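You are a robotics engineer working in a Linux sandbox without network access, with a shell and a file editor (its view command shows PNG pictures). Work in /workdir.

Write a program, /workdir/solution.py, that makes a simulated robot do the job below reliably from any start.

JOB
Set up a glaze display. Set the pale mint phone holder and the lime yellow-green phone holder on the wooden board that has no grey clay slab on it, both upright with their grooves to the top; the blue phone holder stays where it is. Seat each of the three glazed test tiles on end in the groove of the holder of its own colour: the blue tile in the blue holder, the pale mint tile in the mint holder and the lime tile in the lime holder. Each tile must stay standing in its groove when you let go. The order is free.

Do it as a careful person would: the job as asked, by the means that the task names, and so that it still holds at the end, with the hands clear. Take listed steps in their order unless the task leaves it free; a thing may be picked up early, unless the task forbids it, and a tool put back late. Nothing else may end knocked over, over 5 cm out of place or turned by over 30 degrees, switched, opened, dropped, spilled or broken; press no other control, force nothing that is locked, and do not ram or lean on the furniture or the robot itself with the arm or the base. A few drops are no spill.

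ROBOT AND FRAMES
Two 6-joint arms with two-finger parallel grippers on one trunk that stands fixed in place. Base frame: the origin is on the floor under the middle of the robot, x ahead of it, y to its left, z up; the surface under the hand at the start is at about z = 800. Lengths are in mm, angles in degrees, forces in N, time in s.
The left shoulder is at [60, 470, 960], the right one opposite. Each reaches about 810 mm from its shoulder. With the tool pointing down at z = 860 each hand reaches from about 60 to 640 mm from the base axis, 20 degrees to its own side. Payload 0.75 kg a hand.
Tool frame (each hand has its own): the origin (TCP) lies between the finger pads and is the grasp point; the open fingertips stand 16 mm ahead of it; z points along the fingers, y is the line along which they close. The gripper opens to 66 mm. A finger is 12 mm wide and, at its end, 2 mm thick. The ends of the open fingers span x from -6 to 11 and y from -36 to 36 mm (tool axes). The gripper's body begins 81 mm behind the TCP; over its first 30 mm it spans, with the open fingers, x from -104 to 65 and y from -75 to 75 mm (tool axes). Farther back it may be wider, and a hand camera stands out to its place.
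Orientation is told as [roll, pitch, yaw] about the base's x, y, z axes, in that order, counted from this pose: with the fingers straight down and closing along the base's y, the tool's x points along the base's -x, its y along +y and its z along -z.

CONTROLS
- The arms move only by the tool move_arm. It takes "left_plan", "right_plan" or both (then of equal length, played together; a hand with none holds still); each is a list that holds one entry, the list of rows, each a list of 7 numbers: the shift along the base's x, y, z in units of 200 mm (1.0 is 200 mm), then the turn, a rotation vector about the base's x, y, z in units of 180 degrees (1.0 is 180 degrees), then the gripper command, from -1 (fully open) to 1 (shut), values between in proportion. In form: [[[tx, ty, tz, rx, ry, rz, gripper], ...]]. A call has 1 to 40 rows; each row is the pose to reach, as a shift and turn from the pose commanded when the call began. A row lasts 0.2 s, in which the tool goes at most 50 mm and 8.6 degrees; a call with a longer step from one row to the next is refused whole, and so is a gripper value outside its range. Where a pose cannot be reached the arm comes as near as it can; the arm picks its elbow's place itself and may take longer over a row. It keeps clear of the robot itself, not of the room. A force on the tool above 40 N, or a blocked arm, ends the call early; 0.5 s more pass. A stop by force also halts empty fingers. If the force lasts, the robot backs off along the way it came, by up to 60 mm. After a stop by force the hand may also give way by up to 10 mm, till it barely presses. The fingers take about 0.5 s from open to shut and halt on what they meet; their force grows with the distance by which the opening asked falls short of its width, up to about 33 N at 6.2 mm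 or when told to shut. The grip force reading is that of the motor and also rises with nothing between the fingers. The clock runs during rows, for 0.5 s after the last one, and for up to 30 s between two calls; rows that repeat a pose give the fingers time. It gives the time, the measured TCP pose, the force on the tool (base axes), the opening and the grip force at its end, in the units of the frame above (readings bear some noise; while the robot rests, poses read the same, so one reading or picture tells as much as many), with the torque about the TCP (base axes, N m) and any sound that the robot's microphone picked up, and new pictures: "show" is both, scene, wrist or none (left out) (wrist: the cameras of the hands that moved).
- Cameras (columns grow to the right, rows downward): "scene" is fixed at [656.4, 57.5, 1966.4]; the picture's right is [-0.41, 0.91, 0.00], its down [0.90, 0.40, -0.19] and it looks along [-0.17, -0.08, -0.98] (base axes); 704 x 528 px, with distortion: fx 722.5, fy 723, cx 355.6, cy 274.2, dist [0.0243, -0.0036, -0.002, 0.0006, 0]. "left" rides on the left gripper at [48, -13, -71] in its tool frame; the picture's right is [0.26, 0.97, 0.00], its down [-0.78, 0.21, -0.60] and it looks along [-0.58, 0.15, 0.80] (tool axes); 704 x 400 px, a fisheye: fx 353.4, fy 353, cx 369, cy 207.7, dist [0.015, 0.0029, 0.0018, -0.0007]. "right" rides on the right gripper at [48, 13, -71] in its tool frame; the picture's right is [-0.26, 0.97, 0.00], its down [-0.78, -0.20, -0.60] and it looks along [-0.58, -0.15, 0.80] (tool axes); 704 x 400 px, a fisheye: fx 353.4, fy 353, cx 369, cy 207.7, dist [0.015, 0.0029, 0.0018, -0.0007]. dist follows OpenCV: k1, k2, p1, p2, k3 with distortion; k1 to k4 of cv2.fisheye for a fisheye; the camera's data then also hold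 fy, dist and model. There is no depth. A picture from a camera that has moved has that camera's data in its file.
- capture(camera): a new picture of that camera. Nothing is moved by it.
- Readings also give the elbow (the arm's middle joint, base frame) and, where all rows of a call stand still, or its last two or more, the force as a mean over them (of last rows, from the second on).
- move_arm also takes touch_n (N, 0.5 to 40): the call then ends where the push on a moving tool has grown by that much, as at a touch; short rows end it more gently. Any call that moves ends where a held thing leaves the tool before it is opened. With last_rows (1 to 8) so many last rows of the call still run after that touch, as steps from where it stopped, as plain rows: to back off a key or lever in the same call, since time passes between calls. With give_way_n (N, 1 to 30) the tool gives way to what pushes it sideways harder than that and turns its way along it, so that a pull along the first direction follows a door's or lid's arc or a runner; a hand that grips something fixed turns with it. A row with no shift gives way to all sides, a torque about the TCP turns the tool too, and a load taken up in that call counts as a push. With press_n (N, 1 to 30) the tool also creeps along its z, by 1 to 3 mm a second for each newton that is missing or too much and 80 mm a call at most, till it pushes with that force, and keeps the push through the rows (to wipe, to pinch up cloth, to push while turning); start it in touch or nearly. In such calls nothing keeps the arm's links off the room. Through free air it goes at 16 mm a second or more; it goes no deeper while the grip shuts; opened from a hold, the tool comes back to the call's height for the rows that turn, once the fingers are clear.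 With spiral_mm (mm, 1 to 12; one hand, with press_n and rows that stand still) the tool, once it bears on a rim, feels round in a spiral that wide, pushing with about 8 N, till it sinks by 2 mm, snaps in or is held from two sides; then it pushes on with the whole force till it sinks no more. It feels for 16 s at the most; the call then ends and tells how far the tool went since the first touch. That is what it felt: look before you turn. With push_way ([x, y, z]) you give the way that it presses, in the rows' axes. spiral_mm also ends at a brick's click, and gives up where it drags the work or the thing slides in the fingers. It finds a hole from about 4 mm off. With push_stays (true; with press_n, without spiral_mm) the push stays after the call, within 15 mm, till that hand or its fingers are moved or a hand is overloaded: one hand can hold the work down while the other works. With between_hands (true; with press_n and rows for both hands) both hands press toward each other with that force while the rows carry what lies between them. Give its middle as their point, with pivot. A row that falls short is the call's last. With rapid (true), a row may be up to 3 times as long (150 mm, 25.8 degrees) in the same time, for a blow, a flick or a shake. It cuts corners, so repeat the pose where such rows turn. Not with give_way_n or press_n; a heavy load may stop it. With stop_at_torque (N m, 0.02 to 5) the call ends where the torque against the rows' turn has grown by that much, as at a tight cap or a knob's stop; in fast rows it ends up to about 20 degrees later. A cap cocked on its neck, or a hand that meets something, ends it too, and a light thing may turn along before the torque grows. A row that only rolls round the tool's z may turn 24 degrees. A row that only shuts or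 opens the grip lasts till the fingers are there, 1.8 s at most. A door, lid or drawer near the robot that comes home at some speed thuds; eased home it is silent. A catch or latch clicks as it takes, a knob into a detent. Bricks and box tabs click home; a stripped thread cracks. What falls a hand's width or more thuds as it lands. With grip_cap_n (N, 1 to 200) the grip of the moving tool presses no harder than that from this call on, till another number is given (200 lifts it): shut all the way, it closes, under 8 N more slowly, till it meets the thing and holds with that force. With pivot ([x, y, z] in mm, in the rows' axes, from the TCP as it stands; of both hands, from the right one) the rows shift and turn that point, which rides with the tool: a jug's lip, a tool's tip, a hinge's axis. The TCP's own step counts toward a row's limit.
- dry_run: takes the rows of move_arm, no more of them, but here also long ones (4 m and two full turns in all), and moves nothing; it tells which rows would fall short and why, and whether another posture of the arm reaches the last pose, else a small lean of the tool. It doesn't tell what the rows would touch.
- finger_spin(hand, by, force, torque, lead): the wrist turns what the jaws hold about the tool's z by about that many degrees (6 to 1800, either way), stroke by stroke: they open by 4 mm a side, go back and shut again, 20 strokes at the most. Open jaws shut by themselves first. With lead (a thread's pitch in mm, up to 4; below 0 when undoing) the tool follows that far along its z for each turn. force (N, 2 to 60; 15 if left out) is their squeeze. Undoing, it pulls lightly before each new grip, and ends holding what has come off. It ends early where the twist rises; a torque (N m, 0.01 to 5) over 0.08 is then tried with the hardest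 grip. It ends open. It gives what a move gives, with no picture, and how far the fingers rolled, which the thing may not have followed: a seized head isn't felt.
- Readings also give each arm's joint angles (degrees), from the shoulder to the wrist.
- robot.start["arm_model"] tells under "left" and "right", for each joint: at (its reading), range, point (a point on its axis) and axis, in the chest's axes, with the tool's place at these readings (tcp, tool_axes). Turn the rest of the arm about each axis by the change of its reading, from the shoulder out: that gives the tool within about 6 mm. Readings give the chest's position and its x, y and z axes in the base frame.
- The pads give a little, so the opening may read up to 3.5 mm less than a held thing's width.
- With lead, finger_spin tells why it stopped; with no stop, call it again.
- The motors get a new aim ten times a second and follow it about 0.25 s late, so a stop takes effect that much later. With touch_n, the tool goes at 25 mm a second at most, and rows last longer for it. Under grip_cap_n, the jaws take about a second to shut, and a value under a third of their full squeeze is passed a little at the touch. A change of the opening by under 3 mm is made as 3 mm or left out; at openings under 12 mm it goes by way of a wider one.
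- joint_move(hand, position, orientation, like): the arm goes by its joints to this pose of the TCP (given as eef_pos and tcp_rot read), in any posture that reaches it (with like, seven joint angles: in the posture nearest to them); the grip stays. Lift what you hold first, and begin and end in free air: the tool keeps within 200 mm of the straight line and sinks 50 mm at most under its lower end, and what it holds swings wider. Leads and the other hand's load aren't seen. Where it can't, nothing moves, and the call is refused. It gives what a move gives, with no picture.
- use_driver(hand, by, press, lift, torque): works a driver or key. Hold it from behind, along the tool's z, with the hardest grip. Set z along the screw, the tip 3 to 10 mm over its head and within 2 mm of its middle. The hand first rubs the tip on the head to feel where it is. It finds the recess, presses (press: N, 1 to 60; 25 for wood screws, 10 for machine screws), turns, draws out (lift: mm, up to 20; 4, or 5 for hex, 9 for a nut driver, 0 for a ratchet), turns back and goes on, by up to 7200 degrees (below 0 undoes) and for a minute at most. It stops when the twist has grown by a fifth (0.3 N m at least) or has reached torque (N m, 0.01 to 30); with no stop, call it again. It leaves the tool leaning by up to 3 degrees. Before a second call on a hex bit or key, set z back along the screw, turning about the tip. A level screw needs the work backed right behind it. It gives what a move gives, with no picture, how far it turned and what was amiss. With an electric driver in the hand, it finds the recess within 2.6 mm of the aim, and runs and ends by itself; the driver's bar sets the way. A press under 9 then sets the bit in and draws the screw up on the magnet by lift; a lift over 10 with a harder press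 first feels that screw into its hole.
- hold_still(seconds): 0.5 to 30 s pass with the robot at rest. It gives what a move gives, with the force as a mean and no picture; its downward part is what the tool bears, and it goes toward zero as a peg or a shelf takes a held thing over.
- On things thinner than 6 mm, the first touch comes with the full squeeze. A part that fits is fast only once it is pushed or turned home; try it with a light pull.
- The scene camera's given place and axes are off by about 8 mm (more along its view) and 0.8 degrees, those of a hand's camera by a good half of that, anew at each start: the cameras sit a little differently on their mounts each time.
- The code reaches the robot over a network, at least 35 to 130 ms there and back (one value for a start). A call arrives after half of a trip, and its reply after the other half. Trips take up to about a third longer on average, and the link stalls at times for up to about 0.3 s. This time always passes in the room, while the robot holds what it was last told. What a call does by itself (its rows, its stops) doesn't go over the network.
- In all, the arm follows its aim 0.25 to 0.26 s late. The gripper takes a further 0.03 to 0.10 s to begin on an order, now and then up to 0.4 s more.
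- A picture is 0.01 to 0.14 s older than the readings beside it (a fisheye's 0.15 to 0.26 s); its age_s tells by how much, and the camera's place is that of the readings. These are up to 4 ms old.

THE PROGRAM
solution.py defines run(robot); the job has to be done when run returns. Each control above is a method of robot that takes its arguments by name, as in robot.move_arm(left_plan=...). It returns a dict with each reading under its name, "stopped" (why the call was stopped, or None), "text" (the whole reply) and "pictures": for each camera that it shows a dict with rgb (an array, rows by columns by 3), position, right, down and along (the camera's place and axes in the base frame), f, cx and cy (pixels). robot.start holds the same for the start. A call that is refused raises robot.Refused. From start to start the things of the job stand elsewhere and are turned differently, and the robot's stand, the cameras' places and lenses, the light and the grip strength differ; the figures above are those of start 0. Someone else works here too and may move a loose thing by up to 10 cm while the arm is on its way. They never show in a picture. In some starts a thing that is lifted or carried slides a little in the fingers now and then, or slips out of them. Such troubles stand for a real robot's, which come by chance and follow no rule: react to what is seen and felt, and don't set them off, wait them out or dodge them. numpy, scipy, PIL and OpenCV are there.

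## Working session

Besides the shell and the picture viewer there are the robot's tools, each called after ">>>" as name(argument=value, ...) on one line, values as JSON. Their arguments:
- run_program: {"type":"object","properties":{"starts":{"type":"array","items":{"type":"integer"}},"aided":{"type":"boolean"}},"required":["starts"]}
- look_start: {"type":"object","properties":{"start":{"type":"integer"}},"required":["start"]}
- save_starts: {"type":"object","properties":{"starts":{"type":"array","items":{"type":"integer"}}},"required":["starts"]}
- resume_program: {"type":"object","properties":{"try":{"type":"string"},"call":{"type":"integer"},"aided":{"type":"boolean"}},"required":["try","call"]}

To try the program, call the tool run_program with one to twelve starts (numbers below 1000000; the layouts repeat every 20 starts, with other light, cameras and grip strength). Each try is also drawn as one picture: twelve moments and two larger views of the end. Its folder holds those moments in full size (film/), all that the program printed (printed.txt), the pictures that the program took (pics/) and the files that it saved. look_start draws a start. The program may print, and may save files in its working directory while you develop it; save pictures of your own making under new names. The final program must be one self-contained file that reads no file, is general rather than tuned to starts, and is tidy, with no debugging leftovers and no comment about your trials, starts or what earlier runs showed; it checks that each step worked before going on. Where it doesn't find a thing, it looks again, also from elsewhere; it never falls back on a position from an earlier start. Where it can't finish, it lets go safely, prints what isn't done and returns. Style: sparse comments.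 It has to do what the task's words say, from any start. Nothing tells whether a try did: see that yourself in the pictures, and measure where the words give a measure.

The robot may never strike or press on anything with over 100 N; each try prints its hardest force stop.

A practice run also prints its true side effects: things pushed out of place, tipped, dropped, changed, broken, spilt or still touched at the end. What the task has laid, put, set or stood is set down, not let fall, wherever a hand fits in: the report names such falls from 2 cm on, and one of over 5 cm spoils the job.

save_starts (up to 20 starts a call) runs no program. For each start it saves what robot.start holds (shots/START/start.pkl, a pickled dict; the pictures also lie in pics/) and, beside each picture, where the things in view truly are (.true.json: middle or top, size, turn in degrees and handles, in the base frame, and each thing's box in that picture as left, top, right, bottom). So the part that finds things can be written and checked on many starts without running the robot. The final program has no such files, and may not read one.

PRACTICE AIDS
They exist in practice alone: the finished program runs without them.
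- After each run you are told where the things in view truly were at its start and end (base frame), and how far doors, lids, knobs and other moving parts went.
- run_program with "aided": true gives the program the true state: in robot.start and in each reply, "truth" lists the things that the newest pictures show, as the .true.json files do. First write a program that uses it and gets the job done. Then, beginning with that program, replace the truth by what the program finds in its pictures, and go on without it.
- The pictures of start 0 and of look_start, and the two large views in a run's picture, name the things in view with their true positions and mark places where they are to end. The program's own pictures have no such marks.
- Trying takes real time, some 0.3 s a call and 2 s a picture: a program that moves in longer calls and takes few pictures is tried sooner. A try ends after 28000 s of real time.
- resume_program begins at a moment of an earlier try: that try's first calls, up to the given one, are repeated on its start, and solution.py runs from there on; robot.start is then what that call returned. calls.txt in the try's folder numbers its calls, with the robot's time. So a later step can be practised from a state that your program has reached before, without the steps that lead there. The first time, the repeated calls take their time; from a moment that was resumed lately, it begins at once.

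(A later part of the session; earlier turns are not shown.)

```bash
cd /workdir && ls && ls dev runs | head -100 && wc -l src/*.py
```

```text
dev
pics
runs
shots
solution.py
src
src_v1
src_v2
start0
view
dev:
S.py
acc.pkl
build.py
col.py
dyn.py
e.py
e1.py
e2.py
e3.py
fing.pkl
fing.py
fit1.py
gt.py
h.py
held.pkl
k1.py
k2.py
k3.py
k4.py
k5.py
k6.py
k7.py
lib.py
list.py
m1.py
m2.py
m3.py
mont.py
ov.py
rel.py
t1.py
t2.py
t3.py
t4.py
t5.py
t6.py
t7.py
t8.py
t9.py
u1.py
u2.py
u3.py
u4.py
v1.py
v2.py
w.py
wrap.py
x1.py

runs:
002_start0
003_start0
004_start1
005_start1
006_start1
007_start1
008_start1
009_start1
010_start0
010_start2
010_start3
010_start4
010_start6
010_start7
011_start11
011_start2
011_start6
011_start7
012_start2
012_start6
012_start7
013_start0
013_start12
013_start17
013_start4
013_start5
013_start6
014_start17
015_start17
016_start17
017_start17
018_start17
018_start7
  197 src/a_geometry.py
  195 src/b_vision.py
  155 src/c_arm.py
  310 src/d_world.py
  265 src/e_plan.py
  426 src/f_job.py
 1548 total
```

```bash
cd /workdir && cat src/a_geometry.py src/b_vision.py
```

```text
"""Glaze display: two phone holders go onto the bare board, then each tile into its holder.

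The arms are soft and their readings are off, so every grasp and every set-down is steered by
the hand's camera. Outlines of solid models are fitted to the pictures, and one Kalman filter
holds the places of the things, the cameras' mounts and the errors of the arms.
Units: mm and radians. Poses are 4 x 4 matrices.
"""
import collections
import functools
import itertools

import cv2
import numpy as np
from scipy.spatial import ConvexHull
from scipy.spatial.transform import Rotation

DEG = np.pi / 180
X, Y, Z = np.eye(3)
TABLE = 800.0
BOARD_SIZE = (220.0, 300.0, 12.0)
TILE_SIZE = (75.0, 50.0, 7.0)
GLAZE = 5.0
OPENING = 66.0
FINGERTIP = np.array([3.4, 0.0, 16.0])
HANDS = ("right", "left")
COLOURS = ("blue", "lime", "mint")

# Holders across their grooves: the rolls as (from x, to x, height), the floor's height, the length.
HOLDERS = {
    "blue": dict(big=(-38.0, -3.5, 35.5), small=(13.5, 38.0, 28.5), floor=5.0, length=74.5),
    "lime": dict(big=(-38.0, -2.0, 41.0), small=(16.0, 38.0, 27.0), floor=5.0, length=75.0),
    "mint": dict(big=(-41.0, 0.0, 40.0), small=(17.5, 41.0, 27.5), floor=6.0, length=72.5),
}
# Degrees at which a tile's foot is stopped when it slips while leaning on the big roll or the small one.
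RESTING_LEANS = {1: (26, 28, 30, 32), -1: (38, 41, 44, 47)}


class Trouble(Exception):
    """A step did not work."""


# ---------------------------------------------------------------- geometry

def turn(vector):
    return cv2.Rodrigues(np.asarray(vector, float))[0]


def turn_vector(matrix):
    return Rotation.from_matrix(matrix[:3, :3]).as_rotvec()


def frame(position=(0, 0, 0), axes=np.eye(3)):
    pose = np.eye(4)
    pose[:3, :3], pose[:3, 3] = axes, position
    return pose


def inverse(pose):
    return frame(-pose[:3, :3].T @ pose[:3, 3], pose[:3, :3].T)


def place(pose, points):
    return np.asarray(points, float) @ pose[:3, :3].T + pose[:3, 3]


def nudged(pose, change):
    """The pose shifted by change[:3] and turned about its own origin by change[3:]."""
    return frame(pose[:3, 3] + change[:3], turn(change[3:]) @ pose[:3, :3])


def shifted(pose, shift):
    return frame(pose[:3, 3] + shift, pose[:3, :3])


def difference(pose, other):
    return np.r_[pose[:3, 3] - other[:3, 3], turn_vector(pose[:3, :3] @ other[:3, :3].T)]


def flat_pose(x, y, z, yaw):
    return frame((x, y, z), turn(Z * yaw))


def yaw_of(pose):
    return np.arctan2(pose[1, 0], pose[0, 0])


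def tilt_of(axis):
    return np.arccos(min(abs(axis[2]), 1))


def unit(vectors):
    return vectors / (np.linalg.norm(vectors, axis=-1, keepdims=True) + 1e-12)


def lattice(*axes):
    return np.array(list(itertools.product(*axes)), float)


def twists(origin, axes=np.eye(3)):
    """Motions (velocity at the base origin, spin) for shifts along and turns about the axes."""
    return np.block([[axes, np.cross(origin, axes.T).T], [np.zeros((3, 3)), axes]])


class Solid:
    """A convex body."""

    def __init__(self, points):
        hull = ConvexHull(points)
        self.points, self.planes = hull.points, hull.equations
        self.middle = self.points.mean(0)
        edges = [(*np.delete(corners, k), face, other)
                 for face, corners in enumerate(hull.simplices)
                 for k, other in enumerate(hull.neighbors[face]) if other > face]
        self.edges = np.array(edges)

    def outline(self, eye):
        """Both ends of the edges that bound the body as seen from the eye."""
        facing = self.planes[:, :3] @ eye + self.planes[:, 3] > 0
        edges = self.edges[facing[self.edges[:, 2]] != facing[self.edges[:, 3]]]
        return self.points[edges[:, 0]], self.points[edges[:, 1]]

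    def distance(self, points):
        """A lower bound of the distance to the points; negative inside."""
        return (points @ self.planes[:, :3].T + self.planes[:, 3]).max(1)


def box(xs, ys, zs):
    return Solid(lattice(xs, ys, zs))


def holder_solids(big, small, floor, length):
    ends = (-length / 2, length / 2)
    angles = np.arange(20) * np.pi / 10
    solids = []
    for start, end, height in (big, small):
        xs = (start + end) / 2 + (end - start) / 2 * np.cos(angles)
        zs = height / 2 * (1 + np.sin(angles))
        solids.append(Solid([(x, y, z) for x, z in zip(xs, zs) for y in ends]))
    return solids + [box((big[0] + 11, small[1] - 7), ends, (0, floor))]


def seat_pose(colour, side, lean, end=1):
    """A tile in its holder's axes, its back leaning on the big roll (side 1) or the small one (-1).

    Its x axis points down if end is 1.
    """
    shape = HOLDERS[colour]
    start, stop, height = shape["big" if side > 0 else "small"]
    normal, up = np.array([[side * np.cos(lean), 0, np.sin(lean)], [-side * np.sin(lean), 0, np.cos(lean)]])
    touch = (normal @ (start + stop, 0, height) + np.linalg.norm(normal * (stop - start, 0, height))) / 2
    foot = np.array([(touch - shape["floor"] * normal[2]) / normal[0], 0, shape["floor"]])
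    middle = foot + (up * TILE_SIZE[0] + normal * TILE_SIZE[2]) / 2
    return frame(middle, np.column_stack([-end * up, side * end * Y, normal]))


def groove_poses(colour, side):
    """How a tile may come to rest in its holder's axes: upright, leaning back, or flat on both rolls."""
    poses = [shifted(seat_pose(colour, side, 0), X * side * gap) for gap in range(1, 12, 2)]
    poses += [seat_pose(colour, side, lean * DEG) for lean in (3, 6, 9, *RESTING_LEANS[side])]
    (x0, z0), (x1, z1) = (((start + end) / 2, height) for start, end, height in
                          (HOLDERS[colour]["big"], HOLDERS[colour]["small"]))
    slope = frame((x0, 0, z0), turn(Y * np.arctan2(z0 - z1, x1 - x0)))
    poses += [slope @ flat_pose(x, 0, TILE_SIZE[2] / 2, (side < 0) * np.pi) for x in range(2, 44, 2)]
    changes = lattice([0], range(-18, 19, 2), (-1.5, 0, 1.5), [0], [0], np.arange(-8, 9, 4) * DEG)
    return np.array([nudged(pose, change) for pose in poses for change in changes])


def tile_marks():
    """Points on a tile's edges and points on its glaze.

    Each has its place and the normals of the two faces that meet there; those on edges their direction too.
    """
    length, width, half = np.array(TILE_SIZE) / 2
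    edges = []
    glaze = [((x * length, y * width, half), Z, Z) for x, y in lattice(np.linspace(-0.9, 0.9, 7),
                                                                       np.linspace(-0.85, 0.85, 4))]
    for normal in (X, Y, -X, -Y):
        along, size = np.cross(Z, normal), np.array([length, width, 0])
        for share in np.linspace(-0.92, 0.92, 11):
            rim = (normal + along * share) * size
            edges += [(rim + Z * z, normal, other, along)
                      for z, other in ((half, Z), (half - GLAZE, normal), (-half, -Z))]
            glaze.append((rim + Z * (half - GLAZE / 2), normal, normal))
        edges += [((normal + along) * size + Z * z, normal, along, Z) for z in (0, 2)]
    return np.array(edges), np.array(glaze)


TILE_EDGES, TILE_GLAZE = tile_marks()


def finger_solids(side):
    """A finger's wedge and its rounded root, in tool axes, when the gripper is shut."""
    wedge = [(-1.6, 0.1, 16), (8.4, 0.1, 16), (-1.6, 1.9, 16), (8.4, 1.9, 16),
             (-21.7, 5.6, -40.7), (-21.7, 26.7, -40.7), (19.8, 5.6, -40.7), (19.8, 26.7, -40.7)]
    root = [(x, y, z) for x, z in ((15, -26), (29, -38), (36, -52), (30, -75), (-30, -75), (-20, -45))
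            for y in (6.0, 30.0)]
    return [Solid(np.array(points) * (1, side, 1)) for points in (wedge, root)]


# ---------------------------------------------------------------- pictures

def soft(value, width):
    return np.clip(value / width, -1, 1)


class Picture:
    """A camera picture with its lens and, for each kind of thing, a score from -1 to 1 per pixel."""

    def __init__(self, data):
        self.data = data
        self.rgb = cv2.GaussianBlur(data["rgb"].astype(np.float32), (0, 0), 0.7)
        self.size = self.rgb.shape[:2]
        red, green, blue = np.moveaxis(cv2.GaussianBlur(self.rgb, (0, 0), 0.7) + 10, 2, 0)
        u, v = np.log(green / red), np.log(blue / green)
        # The brown table serves as the reference for brightness and colour cast.
        brown = (u < -0.19) & (v < -0.27) & (red > 45) & (red < 190)
        level = 0.42 * np.percentile(green, 80)
        if brown.mean() > 0.04:
            level = np.median(green[brown])
            u = u - np.clip(np.median(u[brown]) + 0.28, -0.05, 0.05)
            v = v - np.clip(np.median(v[brown]) + 0.43, -0.06, 0.06)
        light = np.log(green / level)
        shade = np.clip(-light, 0, 1)
        self.scores = {
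            "blue": soft(u + v - 0.08 + 0.25 * shade, 0.13),
            "lime": np.minimum(soft(u - 0.25 * v - 0.12 + 0.1 * shade, 0.08), soft(0.12 - v, 0.1)),
            "mint": np.minimum.reduce([soft(u + 0.3 * v + 0.04 * shade, 0.06), soft(0.15 - v, 0.1),
                                       soft(light + 1.1, 0.2)]),
            "wood": np.minimum(soft(light - 0.38, 0.15), soft(0.06 - u, 0.04)),
            "dark": soft(0.35 - light, 0.25),
        }
        self.hues = {
            "blue": np.minimum(soft(v - 0.08, 0.1), soft(u + v - 0.15, 0.1)),
            "lime": np.minimum.reduce([soft(u + 0.12, 0.08), soft(-v - 0.4, 0.15), soft(light + 0.2, 0.2)]),
            "mint": np.minimum.reduce([soft(u - 0.04, 0.05), soft(0.22 - np.abs(v + 0.14), 0.06),
                                       soft(light - 0.2, 0.2)]),
        }
        self.glare = soft(green - min(2.4 * level, 236), 10)
        self.grey = (u + v > -0.17) & (green < 225)
        self.bare = (u + v < -0.36) & (light < 0.6) & (u < -0.12)

    def project(self, points):
        """Pixels of points given in the camera's axes."""
        lens, k = self.data, self.data["dist"]
        x, y, z = np.moveaxis(points, -1, 0)
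        if lens["model"] == "fisheye":
            radius = np.hypot(x, y) + 1e-9
            angle = np.minimum(np.arctan2(radius, z), 1.7)
            scale = angle * np.polyval([k[3], k[2], k[1], k[0], 1], angle ** 2) / radius
            x, y = x * scale, y * scale
        else:
            x, y = x / z, y / z
            r2 = x * x + y * y
            scale = np.polyval([k[4], k[1], k[0], 1], r2)
            x, y = (x * scale + 2 * k[2] * x * y + k[3] * (r2 + 2 * x * x),
                    y * scale + k[2] * (r2 + 2 * y * y) + 2 * k[3] * x * y)
        return np.stack([lens["f"] * x + lens["cx"], lens["fy"] * y + lens["cy"]], -1)

    def trace(self, starts, ends, spacing):
        """Points along edges (camera's axes), some pixels apart, with the edges' directions."""
        lengths = np.linalg.norm(unit(starts) - unit(ends), axis=1) * self.data["f"] + 1e-9
        run = np.cumsum(lengths)
        marks = np.arange(spacing / 2, lengths.sum(), spacing)
        index = np.searchsorted(run, marks)
        share = (1 - (run[index] - marks) / lengths[index])[:, None]
        return starts[index] * (1 - share) + ends[index] * share, unit(ends - starts)[index]

    def cover(self, solids, pose, mask=None):
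        """Mask of the pixels that the solids cover; the pose is in the camera's axes."""
        mask = np.zeros(self.size, np.uint8) if mask is None else mask
        for solid in solids:
            starts, ends = (place(pose, p) for p in solid.outline(inverse(pose)[:3, 3]))
            if len(starts) == 0 or starts[:, 2].max() < 5:
                continue
            rim = np.vstack([starts, ends, self.trace(starts, ends, 12)[0]])
            middle = unit(unit(rim).mean(0))
            first = unit(np.cross(middle, Y))
            order = np.argsort(np.arctan2(rim @ np.cross(middle, first), rim @ first))
            cv2.fillPoly(mask, [np.round(self.project(rim[order]) * 8).astype(np.int32)], 1, shift=3)
        return mask

    def contour(self, thing, pose):
        """Points on a thing's outline: place, outward direction, pixel, normal, pixels per mm."""
        eye = inverse(pose)[:3, 3]
        points, outward, along = [], [], []
        for solid in thing.coloured:
            starts, ends = (place(pose, p) for p in thing.edges(solid, eye, self.data["f"]))
            spots, tangents = self.trace(starts, ends, thing.spacing)
            normals = unit(np.cross(spots, tangents))
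            points.append(spots)
            along.append(tangents)
            outward.append(normals * -np.sign(normals @ place(pose, solid.middle))[:, None])
        points, outward, along = np.vstack(points), np.vstack(outward), np.vstack(along)
        pixels = self.project(points)
        normals = unit(self.project(points + 0.1 * along) - pixels)[:, ::-1] * (1, -1)
        gains = ((self.project(points + 0.1 * outward) - pixels) * normals).sum(1) / 0.1
        normals *= np.sign(gains)[:, None]
        keep = (points[:, 2] > 5) & (pixels > 3).all(1) & (pixels < np.array(self.size[::-1]) - 4).all(1)
        if len(thing.solids) > 1 and keep.any():
            keep &= sample(self.cover(thing.solids, pose), (pixels + 2.5 * normals)[None])[0] == 0
        return points[keep], outward[keep], pixels[keep], normals[keep], np.abs(gains[keep])

    def edges_near(self, score, pixels, normals, reach):
        """How far along each normal the score steps down, and whether such a step was seen.

        A score of exactly 0 marks a pixel that tells nothing.
        """
        span = int(np.clip(reach / 2, 4, 12))
        steps = np.arange(-reach - span, reach + span + 1)
        profile = sample(score, pixels[:, None] + normals[:, None] * steps[:, None])
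        sums = np.cumsum(np.pad(profile, ((0, 0), (1, 0))), 1)
        at = np.arange(span, len(steps) - span)
        inner = (sums[:, at] - sums[:, at - span]) / span
        outer = (sums[:, at + span + 1] - sums[:, at + 1]) / span
        merit = np.minimum(inner, 0.7) + np.minimum(-outer, 0.7) + 0.5 * (inner - outer)
        best = (merit - 0.3 * (steps[at] / reach) ** 2).argmax(1)
        rows = np.arange(len(best))
        seen = (inner[rows, best] > 0.25) & (outer[rows, best] < -0.25)
        return self.steepest(pixels, normals, steps[at][best]), seen

    def steepest(self, pixels, normals, offsets):
        """How far along each normal the colour changes fastest, close to the given offsets."""
        fine = offsets[:, None] + np.arange(-2.5, 2.6, 0.25)
        colours = sample(self.rgb, pixels[:, None] + normals[:, None] * fine[..., None])
        slope = ((colours[:, 4:] - colours[:, :-4]) ** 2).sum(2) + 1e-6
        weights = (slope / slope.max(1, keepdims=True)) ** 3
        return (weights * fine[:, 2:-2]).sum(1) / weights.sum(1)

    def grain(self):
        """For each pixel, how clearly an edge runs there, as a vector at twice the angle of its normal."""
        dx, dy = (cv2.Sobel(np.log(self.rgb + 20), -1, *order) / 8 for order in ((1, 0), (0, 1)))
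        xx, yy, xy = ((a * b).sum(2) for a, b in ((dx, dx), (dy, dy), (dx, dy)))
        contrast = cv2.GaussianBlur(xx + yy, (0, 0), 3) + 0.0015
        return cv2.GaussianBlur(np.dstack([xx - yy, 2 * xy]), (0, 0), 1.3) / contrast[..., None]

    def edginess(self, pixels, normals):
        """From 0 to 1: whether edges of any colour run through the pixels, across the normals."""
        x, y = np.moveaxis(normals, -1, 0)
        return np.clip((sample(self.grain, pixels) * np.stack([x * x - y * y, 2 * x * y], -1)).sum(-1), 0, 1)

    def marks(self, marks, poses):
        """For each pose in the camera's axes: the marks' places, and from 0 to 1 how openly they face the camera."""
        axes, origins = poses[:, :3, :3], poses[:, None, :3, 3]
        rays = unit(-origins @ axes - marks[:, 0])
        facing = np.maximum((rays * marks[:, 1]).sum(2), (rays * marks[:, 2]).sum(2))
        return marks[:, 0] @ axes.transpose(0, 2, 1) + origins, np.clip(facing / 0.2, 0, 1)


def sample(image, pixels):
    pixels = pixels.astype(np.float32)
    return cv2.remap(image, pixels[..., 0], pixels[..., 1], cv2.INTER_LINEAR)


def grown(mask, pixels):
    return cv2.dilate(mask, cv2.getStructuringElement(cv2.MORPH_ELLIPSE, (2 * pixels + 1,) * 2))


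class Thing:
    """A solid model with its pose: in the base frame, in a hand, or in the groove of a holder."""

    def __init__(self, kind, colour, solids, roughness, spacing=4, coloured=None):
        self.kind, self.colour, self.solids, self.coloured = kind, colour, solids, coloured or solids
        self.roughness, self.spacing = roughness, spacing
        self.name = f"{colour} {kind}"
        self.points = np.vstack([solid.points for solid in solids])
        self.size = np.ptp(self.points, axis=0)
        self.origin, self.hand, self.groove, self.state = None, None, None, None

    def edges(self, solid, eye, focal):
        if self.kind != "board":
            return solid.outline(eye)
        # The board's sides may be lit or dark, so only top edges with no side in view are used.
        corners = np.array([(1, 1, 2), (-1, 1, 2), (-1, -1, 2), (1, -1, 2)]) * self.size / 2
        outward = np.array([Y, -X, -Y, X])
        beyond = ((eye - corners) * outward).sum(1)
        clean = focal * self.size[2] * beyond / (beyond ** 2 + eye[2] ** 2) < 2.5
        return corners[clean], np.roll(corners, -1, 0)[clean]

    def score(self, picture):
        """Generous, for finding edges. Glare may wash out a tile that lies on the table."""
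        score = picture.scores[self.colour]
        if self.kind == "tile" and not (self.hand or self.groove) and self.origin[2, 3] < TABLE + 6:
            return np.maximum(score, 0.6 * picture.glare)
        return score

    def match(self, picture):
        """Strict, for telling the thing from others."""
        if self.kind == "board":
            return np.maximum.reduce([picture.scores["wood"] - picture.grey, *picture.hues.values()])
        hue = picture.hues[self.colour]
        return hue if self.kind == "tile" else 0.6 * hue + 0.4 * picture.scores[self.colour]
```

```bash
cd /workdir && cat src/c_arm.py src/d_world.py
```

```text
# ---------------------------------------------------------------- arms

DOWN = np.diag([-1.0, 1.0, -1.0])
JOINTS = [0, 1, 3, 4, 5, 6]


def tool_pose(reply, hand):
    axes = Rotation.from_euler("xyz", reply[f"{hand}_tcp_rot"], degrees=True).as_matrix()
    return frame(reply[f"{hand}_eef_pos"], axes @ DOWN)


class Linkage:
    """Kinematics of a six-joint arm with a ball wrist."""

    def __init__(self, start, hand):
        model = start["arm_model"][hand]
        chest = frame(start["chest position"], np.array(start["chest axes"]).T)
        self.limits = np.radians(model["range"])[JOINTS]
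        self.points = place(chest, model["point"])[JOINTS]
        self.axes = unit(np.array(model["axis"])[JOINTS] @ chest[:3, :3].T)
        self.tool = chest @ frame(model["tcp"], Rotation.from_matrix(np.array(model["tool_axes"]).T).as_matrix())
        tool, points, axes = self.forward(-np.radians(model["at"])[JOINTS])
        # With all joints at zero, forearm and hand point straight up.
        self.axes = np.round(axes)
        self.signs = self.axes.sum(1)
        self.shoulder = points[1]
        self.upper = (points[2] - points[1]) * (1, 0, 1)
        self.forearm = np.linalg.norm(points[4] - points[2])
        self.hand_length = np.linalg.norm(tool[:3, 3] - points[4])
        elbow = self.shoulder + self.upper
        wrist = elbow + Z * self.forearm
        self.points = np.array([self.shoulder, self.shoulder, elbow, wrist, wrist, wrist])
        self.tool = frame(wrist + Z * self.hand_length, np.round(tool[:3, :3]))

    def forward(self, angles):
        """The tool's pose, and a point on and the direction of each joint's axis."""
        motion, points, axes = np.eye(4), [], []
        for point, axis, angle in zip(self.points, self.axes, angles):
            points.append(place(motion, point))
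            axes.append(motion[:3, :3] @ axis)
            rotation = turn(axis * angle)
            motion = motion @ frame(point - rotation @ point, rotation)
        return motion @ self.tool, np.array(points), np.array(axes)

    def solve(self, pose):
        """Joint angles for a tool pose, with the elbow up and the wrist bent down; None if too far."""
        wrist = pose[:3, 3] - self.hand_length * pose[:3, 2] - self.shoulder
        upper, distance = np.linalg.norm(self.upper), np.linalg.norm(wrist)
        cosine = (distance ** 2 - upper ** 2 - self.forearm ** 2) / (2 * upper * self.forearm)
        if abs(cosine) > 1:
            return None
        bend, crook = np.arccos(cosine), np.arctan2(self.upper[0], self.upper[2])
        swing = np.arctan2(wrist[1], wrist[0])
        lean = (np.arctan2(np.hypot(wrist[0], wrist[1]), wrist[2]) - crook
                - np.arctan2(self.forearm * np.sin(bend), upper + self.forearm * cosine))
        rest = (turn(Z * swing) @ turn(Y * (lean + bend + crook))).T @ pose[:3, :3] @ self.tool[:3, :3].T
        return self.signs * (swing, lean, bend + crook, np.arctan2(rest[1, 2], rest[0, 2]),
                             np.arccos(np.clip(rest[2, 2], -1, 1)), np.arctan2(rest[2, 1], -rest[2, 0]))

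    def loads(self, angles):
        """Rough gravity torque on each joint, N m."""
        tool, points, axes = self.forward(angles)
        masses = ((1, 0.8, (points[1] + points[2]) / 2), (2, 0.8, (points[2] + points[4]) / 2),
                  (5, 0.75, place(tool, (-10, 0, -120))))
        moments = [sum(mass * np.cross(middle - points[joint], -Z) for last, mass, middle in masses
                       if last >= joint) for joint in range(6)]
        return (np.array(moments) * axes).sum(1) * 9.81e-3


class Arm:
    """Leads one arm along joint readings, making up for the sag and the friction of its joints."""

    SAG = np.array([0, 0.2, 0.1, 0.6, 0.7, 0]) * DEG
    FRICTION = np.array([0.14, 0.45, 0.2, 0.2, 0.25, 0.2]) * DEG
    LOAD_FRICTION = np.array([0, 0.1, 0.1, 0, 0, 0]) * DEG

    def __init__(self, robot, hand):
        self.robot, self.hand = robot, hand
        self.linkage = Linkage(robot.start, hand)
        self.learnt = np.zeros((2, 6))
        self.opening = OPENING
        self.read(robot.start)
        self.command = tool_pose(robot.start, hand)

    def read(self, reply):
        coarse = np.radians(reply[f"{self.hand}_joint angles"])[JOINTS]
        fine = self.linkage.solve(tool_pose(reply, self.hand))
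        self.angles = fine if fine is not None and np.abs(fine - coarse).max() < 2 * DEG else coarse
        self.width = reply[f"{self.hand}_gripper_width"]

    def aim(self, angles, way):
        """The pose to command for these readings, each joint coming from below (1) or above (-1)."""
        loads = self.linkage.loads(angles)
        lag = self.SAG * loads - way * (self.FRICTION + self.LOAD_FRICTION * np.abs(loads))
        lag += (self.learnt[0] * (1 - way) + self.learnt[1] * (1 + way)) / 2
        return self.linkage.forward(angles - lag)[0]

    def play(self, poses):
        steps = []
        for before, pose in zip([self.command] + poses, poses):
            change = difference(pose, before)
            count = int(max(np.linalg.norm(change[:3]) / 45, np.linalg.norm(change[3:]) / (7.4 * DEG))) + 1
            steps += [nudged(before, change * (k + 1) / count) for k in range(count)]
        while steps:
            rows = []
            while steps and len(rows) < 40 and (not rows or np.linalg.norm(rows[-1][3:6]) < 0.55):
                pose = steps.pop(0)
                change = difference(pose, self.command) / np.repeat([200, np.pi], 3)
                rows.append([*change.tolist(), 1 - 2 * self.opening / OPENING])
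            self.order(self.robot.move_arm, pose, **{f"{self.hand}_plan": [rows]})

    def order(self, control, pose, **arguments):
        try:
            reply = control(**arguments)
        except self.robot.Refused as refusal:
            raise Trouble(f"the {self.hand} arm refused: {refusal}") from None
        self.read(reply)
        self.command = tool_pose(reply, self.hand) if reply["stopped"] else pose
        if reply["stopped"]:
            raise Trouble(f"the {self.hand} arm stopped: {reply['stopped']}")

    def follow(self, path, free=True):
        """Goes through the readings and ends at rest; moves in free air refine the joints' model."""
        at, way, poses = self.angles, np.zeros(6), []
        for angles in path:
            moving = np.abs(angles - at) > 0.03 * DEG
            way, at = np.where(moving, np.sign(angles - at), way), np.where(moving, angles, at)
            poses.append(self.aim(angles, way))
        self.play(poses + [poses[-1]] * 3 + ([self.aim(path[-1], 0)] if free else []))
        if free:
            miss = np.clip(self.angles - path[-1], -0.5 * DEG, 0.5 * DEG)
            self.learnt += 0.6 * miss * np.array([way < 0, way > 0])
            self.learnt = np.clip(self.learnt, -1.2 * DEG, 1.2 * DEG)

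    def relax(self):
        self.play([self.aim(self.angles, 0)])

    def grip(self, opening):
        self.opening = opening
        self.play([self.command] * 3)

    def ease_open(self, opening):
        """Lets the squeeze fade first, so that what is held settles without a kick."""
        for step in self.width + np.array([-3.4, 3]):
            self.grip(float(np.clip(step, 0, opening)))
        self.grip(opening)

    def jump(self, angles):
        """Goes to these readings by the joints, which also settles what pose is commanded."""
        pose = self.aim(angles, 0)
        euler = Rotation.from_matrix(pose[:3, :3] @ DOWN).as_euler("xyz", degrees=True)
        self.order(self.robot.joint_move, pose, hand=self.hand, position=pose[:3, 3].tolist(),
                   orientation=euler.tolist(), like=np.insert(angles / DEG, 2, 0).tolist())


# ---------------------------------------------------------------- what is where

def spreads(shift, angle):
    return np.r_[np.broadcast_to(shift, 3), np.broadcast_to(angle, 3) * DEG]


def best_of(matches):
    return max(matches, key=lambda match: match[0])


LOOSE = spreads((50, 50, 0.2), (0.15, 0.15, 15))
SETTLED = spreads((1.5, 1.5, 0.2), (0.15, 0.15, 1.5))
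IN_HAND = spreads((2.5, 0.7, 2.5), (2, 3, 1.5))
SNUG = spreads(0.5, 0.7)
WOBBLE = spreads(3.0, 0.6)
CELL = 2.5


class World:
    """Kalman filter over the things' poses, the cameras' mounts and the arms' errors."""

    def __init__(self, start, arms):
        self.arms = arms
        self.mean, self.covariance = np.zeros(0), np.zeros((0, 0))
        self.mounts, self.mount_state, self.arm_state, self.wobble, self.seen_at = {}, {}, {}, {}, {}
        for name, data in start["pictures"].items():
            axes = np.column_stack([data["right"], data["down"], data["along"]])
            pose = frame(data["position"], Rotation.from_matrix(axes).as_matrix())
            if name in arms:
                self.mounts[name] = inverse(tool_pose(start, name)) @ pose
                self.mount_state[name] = self.add_state(spreads(4.5, 0.35))
                offsets, sags = np.array([0.7, 1.5, 2, 2.5, 3, 3]), np.array([0, 0.15, 0.3, 1.5, 1.5, 0])
                self.arm_state[name] = self.add_state(np.r_[offsets * DEG, sags * DEG, 5, 5, 5])
                self.wobble[name] = self.add_state(WOBBLE)
                self.seen_at[name] = arms[name].angles
            else:
                self.mounts[name] = pose
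                self.mount_state[name] = self.add_state(spreads((8, 8, 15), 0.6))
        length, width, thickness = np.array(TILE_SIZE) / 2
        tile, glaze = ([box((-length, length), (-width, width), (bottom, thickness))]
                       for bottom in (-thickness, thickness - GLAZE))
        depth, breadth, height = BOARD_SIZE
        board = [box((-depth / 2, depth / 2), (-breadth / 2, breadth / 2), (0, height))]
        self.board = Thing("board", "wood", board, 0.3, spacing=8)
        self.tiles = {colour: Thing("tile", colour, tile, 0.25, coloured=glaze) for colour in COLOURS}
        self.holders = {colour: Thing("holder", colour, holder_solids(**HOLDERS[colour]), 0.7)
                        for colour in COLOURS}
        self.things = [self.board, *self.holders.values(), *self.tiles.values()]
        for thing in self.things:
            thing.state = self.add_state(LOOSE)
        self.fingers = {side: finger_solids(side) for side in (1, -1)}

    def add_state(self, spread):
        old = len(self.mean)
        self.mean = np.r_[self.mean, np.zeros(len(spread))]
        self.covariance = np.pad(self.covariance, (0, len(spread)))
        state = np.arange(old, len(self.mean))
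        self.covariance[state, state] = np.square(spread) + 1e-12
        return state

    def put(self, thing, pose, spread=LOOSE, hand=None, groove=None):
        """Starts a thing's pose afresh; it is given in the axes of the hand or holder, if there is one."""
        thing.origin, thing.hand, thing.groove = pose, hand, groove
        self.mean[thing.state] = 0
        self.covariance[thing.state, :] = self.covariance[:, thing.state] = 0
        self.covariance[thing.state, thing.state] = spread ** 2

    def doubt(self, thing, spread):
        self.covariance[thing.state, thing.state] += spread ** 2

    def own_pose(self, thing):
        return thing.origin if thing.state is None else nudged(thing.origin, self.mean[thing.state])

    def pose(self, thing):
        pose = self.own_pose(thing)
        if thing.groove:
            return self.pose(thing.groove) @ pose
        return self.hand_pose(thing.hand) @ pose if thing.hand else pose

    def joint_errors(self, hand, angles):
        errors = self.mean[self.arm_state[hand]]
        return errors[:6] + errors[6:12] * self.arms[hand].linkage.loads(angles)

    def tool_error(self, hand, angles):
        kept = self.likeness(hand, angles)
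        return kept * self.mean[self.wobble[hand]] + np.r_[self.mean[self.arm_state[hand][12:]], 0, 0, 0]

    def likeness(self, hand, angles):
        """How much of the unexplained error at the last picture still holds in this posture."""
        apart = np.linalg.norm((angles - self.seen_at[hand]) * (1, 1, 0.6, 0.6, 0.6, 0.4))
        return np.exp(-(apart / (35 * DEG)) ** 1.5)

    def hand_pose(self, hand, angles=None):
        """Where the tool truly is at these joint readings."""
        arm = self.arms[hand]
        angles = arm.angles if angles is None else angles
        pose = arm.linkage.forward(angles + self.joint_errors(hand, angles))[0]
        return nudged(pose, self.tool_error(hand, angles))

    def angles_for(self, hand, pose):
        """The joint readings at which the tool truly has this pose; None out of reach."""
        linkage = self.arms[hand].linkage
        angles = linkage.solve(shifted(pose, -self.mean[self.arm_state[hand][12:]]))
        for _ in range(2):
            if angles is None:
                return None
            true = linkage.solve(nudged(pose, -self.tool_error(hand, angles)))
            angles = None if true is None else true - self.joint_errors(hand, angles)
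        return angles

    def camera_pose(self, camera):
        mount = nudged(self.mounts[camera], self.mean[self.mount_state[camera]])
        return self.hand_pose(camera) @ mount if camera in self.arms else mount

    def motions(self, state, origin, hand):
        """How a body that stands in the room or rides on a hand moves with each state."""
        result = np.zeros((6, len(self.mean)))
        carrier = np.eye(4)
        if hand:
            arm = self.arms[hand]
            carrier = self.hand_pose(hand)
            _, points, axes = arm.linkage.forward(arm.angles)
            joints = np.vstack([np.cross(points, axes).T, axes.T])
            result[:, self.arm_state[hand]] = np.hstack(
                [joints, joints * arm.linkage.loads(arm.angles), np.eye(6)[:, :3]])
            result[:, self.wobble[hand]] = twists(carrier[:3, 3])
        if state is not None:
            result[:, state] = twists(origin, carrier[:3, :3])
        return result

    def advance(self, hand):
        angles, state = self.arms[hand].angles, self.wobble[hand]
        kept = min(self.likeness(hand, angles), 0.995)
        self.mean[state] *= kept
        self.covariance[state, :] *= kept
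        self.covariance[:, state] *= kept
        self.covariance[state, state] += (1 - kept ** 2) * WOBBLE ** 2
        self.seen_at[hand] = angles

    def finger_things(self, hand):
        things = []
        for side, solids in self.fingers.items():
            finger = Thing("finger", "dark", solids[:1], 0.1, spacing=8)
            finger.origin, finger.hand = frame(Y * side * self.arms[hand].width / 2), hand
            things.append(finger)
        return things

    def behind_fingers(self, picture, camera):
        mask = np.zeros(picture.size, np.uint8)
        if camera in self.arms:
            hand = inverse(self.camera_pose(camera)) @ self.hand_pose(camera)
            for side, solids in self.fingers.items():
                picture.cover(solids, hand @ frame(Y * side * self.arms[camera].width / 2), mask)
        return mask

    def hidden(self, picture, camera, but):
        """Mask of the pixels where the fingers or other known things are in the way."""
        view = inverse(self.camera_pose(camera))
        mask = self.behind_fingers(picture, camera) * (but is None or but.kind != "finger")
        for thing in self.things:
            if thing.origin is not None and thing is not but and thing is not self.board:
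                picture.cover(thing.solids, view @ self.pose(thing), mask)
        return grown(mask, 3 if camera in self.arms else 1)

    def measure(self, picture, camera, thing, pixels, normals, reach):
        """For points on a thing's outline: how far off its edge is, whether it was seen, and whether it can be."""
        # Glaze mirrors the room when seen aslant, so a held tile is known by its edges alone.
        mirrors = thing.kind == "tile" and thing.hand
        mask = grown(self.behind_fingers(picture, camera), 3) if mirrors else self.hidden(picture, camera, thing)
        clear = sample(mask, pixels + np.array([-3, 3])[:, None, None] * normals).max(0) == 0
        if not mirrors:
            return *picture.edges_near(thing.score(picture) * (mask == 0), pixels, normals, reach), clear
        offsets = picture.steepest(pixels, normals, np.zeros(len(pixels)))
        return offsets, clear & (picture.edginess((pixels + normals * offsets[:, None])[None], normals)[0] > 0.5), clear

    def fit(self, picture, camera, things, reach):
        """Fits the things' outlines to the picture, starting `reach` pixels off at the most.

        Updates the filter, and returns for each thing the share of its outline that was found.
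        """
        prior, prior_information = self.mean.copy(), np.linalg.inv(self.covariance)
        view = self.camera_pose(camera)
        moves = self.motions(self.mount_state[camera], view[:3, 3], camera if camera in self.arms else None)
        relative = [self.motions(thing.state, self.pose(thing)[:3, 3], thing.hand) - moves for thing in things]
        reaches = [int(r) for r in reach * 0.62 ** np.arange(8) if r > 4] + [4, 3, 3]
        for reach in reaches:
            view = self.camera_pose(camera)
            slopes, offsets, noises, owners, counts = [], [], [], [], []
            for number, thing in enumerate(things):
                points, outward, pixels, normals, gains = picture.contour(thing, inverse(view) @ self.pose(thing))
                counts.append(0)
                if len(points) == 0:
                    continue
                offset, seen, clear = self.measure(picture, camera, thing, pixels, normals, reach)
                counts[-1] = clear.sum()
                points, outward = place(view, points), outward @ view[:3, :3].T
                slope = gains[:, None] * np.hstack([outward, np.cross(points, outward)]) @ relative[number]
                slopes.append(slope[seen])
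                offsets.append(offset[seen])
                noises.append(np.hypot(0.6, gains[seen] * thing.roughness))
                owners.append(np.full(seen.sum(), number))
            if not slopes:
                return np.zeros(len(things))
            slopes, offsets, noises, owners = map(np.concatenate, (slopes, offsets, noises, owners))
            # Neighbouring points share their errors, so a thing counts as a limited number of them.
            shares = np.minimum(1, 30 / np.bincount(owners, minlength=1).clip(1))[owners]
            step = np.zeros(len(prior))
            for scale in (reach / 2, reach / 4, reach / 6):
                misses = offsets - slopes @ step
                weights = shares / noises ** 2 / (1 + (misses / np.maximum(scale, 1.5 * noises)) ** 2) ** 2
                weights /= max(1, reach / 6) ** 2
                information = prior_information + slopes.T @ (slopes * weights[:, None])
                step = np.linalg.solve(information, slopes.T @ (weights * offsets)
                                       + prior_information @ (prior - self.mean))
            self.mean = self.mean + step
        covariance = np.linalg.inv(information)
        self.covariance = (covariance + covariance.T) / 2
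        close = np.abs(offsets - slopes @ step) < np.maximum(1.5, 2 * noises)
        found = np.bincount(owners[close], minlength=len(things))
        return np.minimum(found / np.maximum(counts, 24), 1)

    def top_view(self, picture, camera, image, middle, cells):
        """An image as seen from above on the level plane through the middle."""
        xs, ys = (np.arange(-n, n + 1) * CELL for n in cells)
        points = np.stack(np.meshgrid(xs, ys, [0], indexing="ij"), -1)[:, :, 0] + middle
        return sample(image, picture.project(place(inverse(self.camera_pose(camera)), points)))

    def search(self, picture, camera, thing, score, middle, radius, yaws):
        """For each yaw, the merit (1 at best) and the level pose at which the thing matches best."""
        eye = self.camera_pose(camera)[:3, 3] - middle
        rise = thing.points[:, 2].max() - (thing.size[2] / 2 if thing.kind == "holder" else 0)
        reach = int((np.linalg.norm(thing.size[:2]) / 2 + thing.size[2]) / CELL) + 5
        cells = (np.broadcast_to(radius, 2) / CELL).astype(int)
        score = (score * (self.hidden(picture, camera, thing) == 0)).astype(np.float32)
        plan = self.top_view(picture, camera, score, middle + Z * rise, cells + reach)
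        if camera not in self.arms:
            # From afar, a groove or a gleam would cut a thing in two.
            plan = -grown(-grown(plan, 5), 5)
        matches = []
        for yaw in yaws:
            inside = np.zeros((2 * reach + 1,) * 2, np.uint8)
            for solid in thing.solids:
                rays = solid.points @ turn(Z * yaw).T - eye
                shadow = (eye + rays * (rise - eye[2]) / rays[:, 2:])[:, 1::-1] / CELL + reach
                cv2.fillConvexPoly(inside, cv2.convexHull(np.round(shadow * 8).astype(np.int32)), 1, shift=3)
            ring = grown(inside, 4) - inside
            kernel = (inside / inside.sum() - ring / ring.sum()).astype(np.float32) / 2
            merits = cv2.matchTemplate(plan, kernel, cv2.TM_CCORR)
            spot = np.unravel_index(merits.argmax(), merits.shape)
            matches.append((merits.max(), flat_pose(*(middle[:2] + (spot - cells) * CELL), middle[2], yaw)))
        return matches

    def on_board(self, points, margin=0.0):
        local = place(inverse(self.pose(self.board)), points)
        return bool((np.abs(local[..., :2]) < self.board.size[:2] / 2 - margin).all())

    def resting(self, thing, position):
        """The position at the height where the thing lies there."""
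        level = TABLE + BOARD_SIZE[2] * (thing is not self.board and self.on_board(position))
        return np.array([*position[:2], level - thing.points[:, 2].min()])

    def choose(self, picture, camera, thing, poses):
        """Fits the thing from each of the poses and keeps the best."""
        before, results = (self.mean.copy(), self.covariance.copy()), []
        for pose in poses:
            self.mean, self.covariance = (array.copy() for array in before)
            self.put(thing, pose)
            results.append((self.fit(picture, camera, [thing], 12)[0], self.own_pose(thing)))
        self.mean, self.covariance = before
        self.put(thing, best_of(results)[1])

    def evidence(self, picture, camera, tile, poses):
        """How well a tile's edges and colour bear out each pose in its hand or holder, and what share of them does."""
        view = self.camera_pose(camera)
        poses = inverse(view) @ (self.hand_pose(tile.hand) if tile.hand else self.pose(tile.groove)) @ poses
        clear = (grown(self.behind_fingers(picture, camera), 3) == 0).astype(np.float32)
        # Low in a groove, a tile is hidden by the rolls.
        floor = self.pose(tile.groove)[2, 3] + 22 if tile.groove else 0
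        total = count = 0
        for marks, worth in ((TILE_EDGES, 1), (TILE_GLAZE, 0.4)):
            points, weights = picture.marks(marks, poses)
            pixels = picture.project(points)
            weights = worth * weights * sample(clear, pixels) * (points @ view[2, :3] + view[2, 3] > floor)
            if marks is TILE_EDGES:
                ahead = picture.project(points + 0.1 * marks[:, 3] @ poses[:, :3, :3].transpose(0, 2, 1))
                values = picture.edginess(pixels, unit(ahead - pixels)[..., ::-1] * (1, -1))
            else:
                values = 0.3 + 0.7 * sample(tile.score(picture), pixels).clip(-0.5 + marks[:, 1, 2] / 4, 1)
            total, count = total + (weights * values).sum(1), count + weights.sum(1)
        return total - 0.3 * count, total / np.maximum(count, 20)

    def follow_slide(self, picture, tile):
        """Finds a tile between the fingers, in which it may have slid and turned."""
        def slid(slides):
            axes = Rotation.from_rotvec(slides[:, 2:] * Y * DEG).as_matrix()
            poses = np.tile(np.eye(4), (len(slides), 1, 1))
            shifts = slides[:, :1] * X + slides[:, 1:2] * Z - FINGERTIP
            poses[:, :3, :3], poses[:, :3, 3] = axes, FINGERTIP + (axes @ shifts[..., None])[..., 0]
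            return poses @ self.own_pose(tile)

        step = np.array([1.5, 2, 3])
        slides = lattice(range(-8, 9), range(-5, 11), range(-11, 12)) * step
        for keep in (12, 4, 1):
            merits = self.evidence(picture, tile.hand, tile, slid(slides))[0]
            merits -= 2 * np.log1p(np.linalg.norm(slides / (1.5, 2, 2), axis=1))
            best, step = slides[np.argsort(-merits)[:keep]], step / 3
            slides = (best[:, None] + lattice(*[range(-2, 3)] * 3) * step).reshape(-1, 3)
        self.put(tile, slid(best)[0], SNUG, tile.hand)
```

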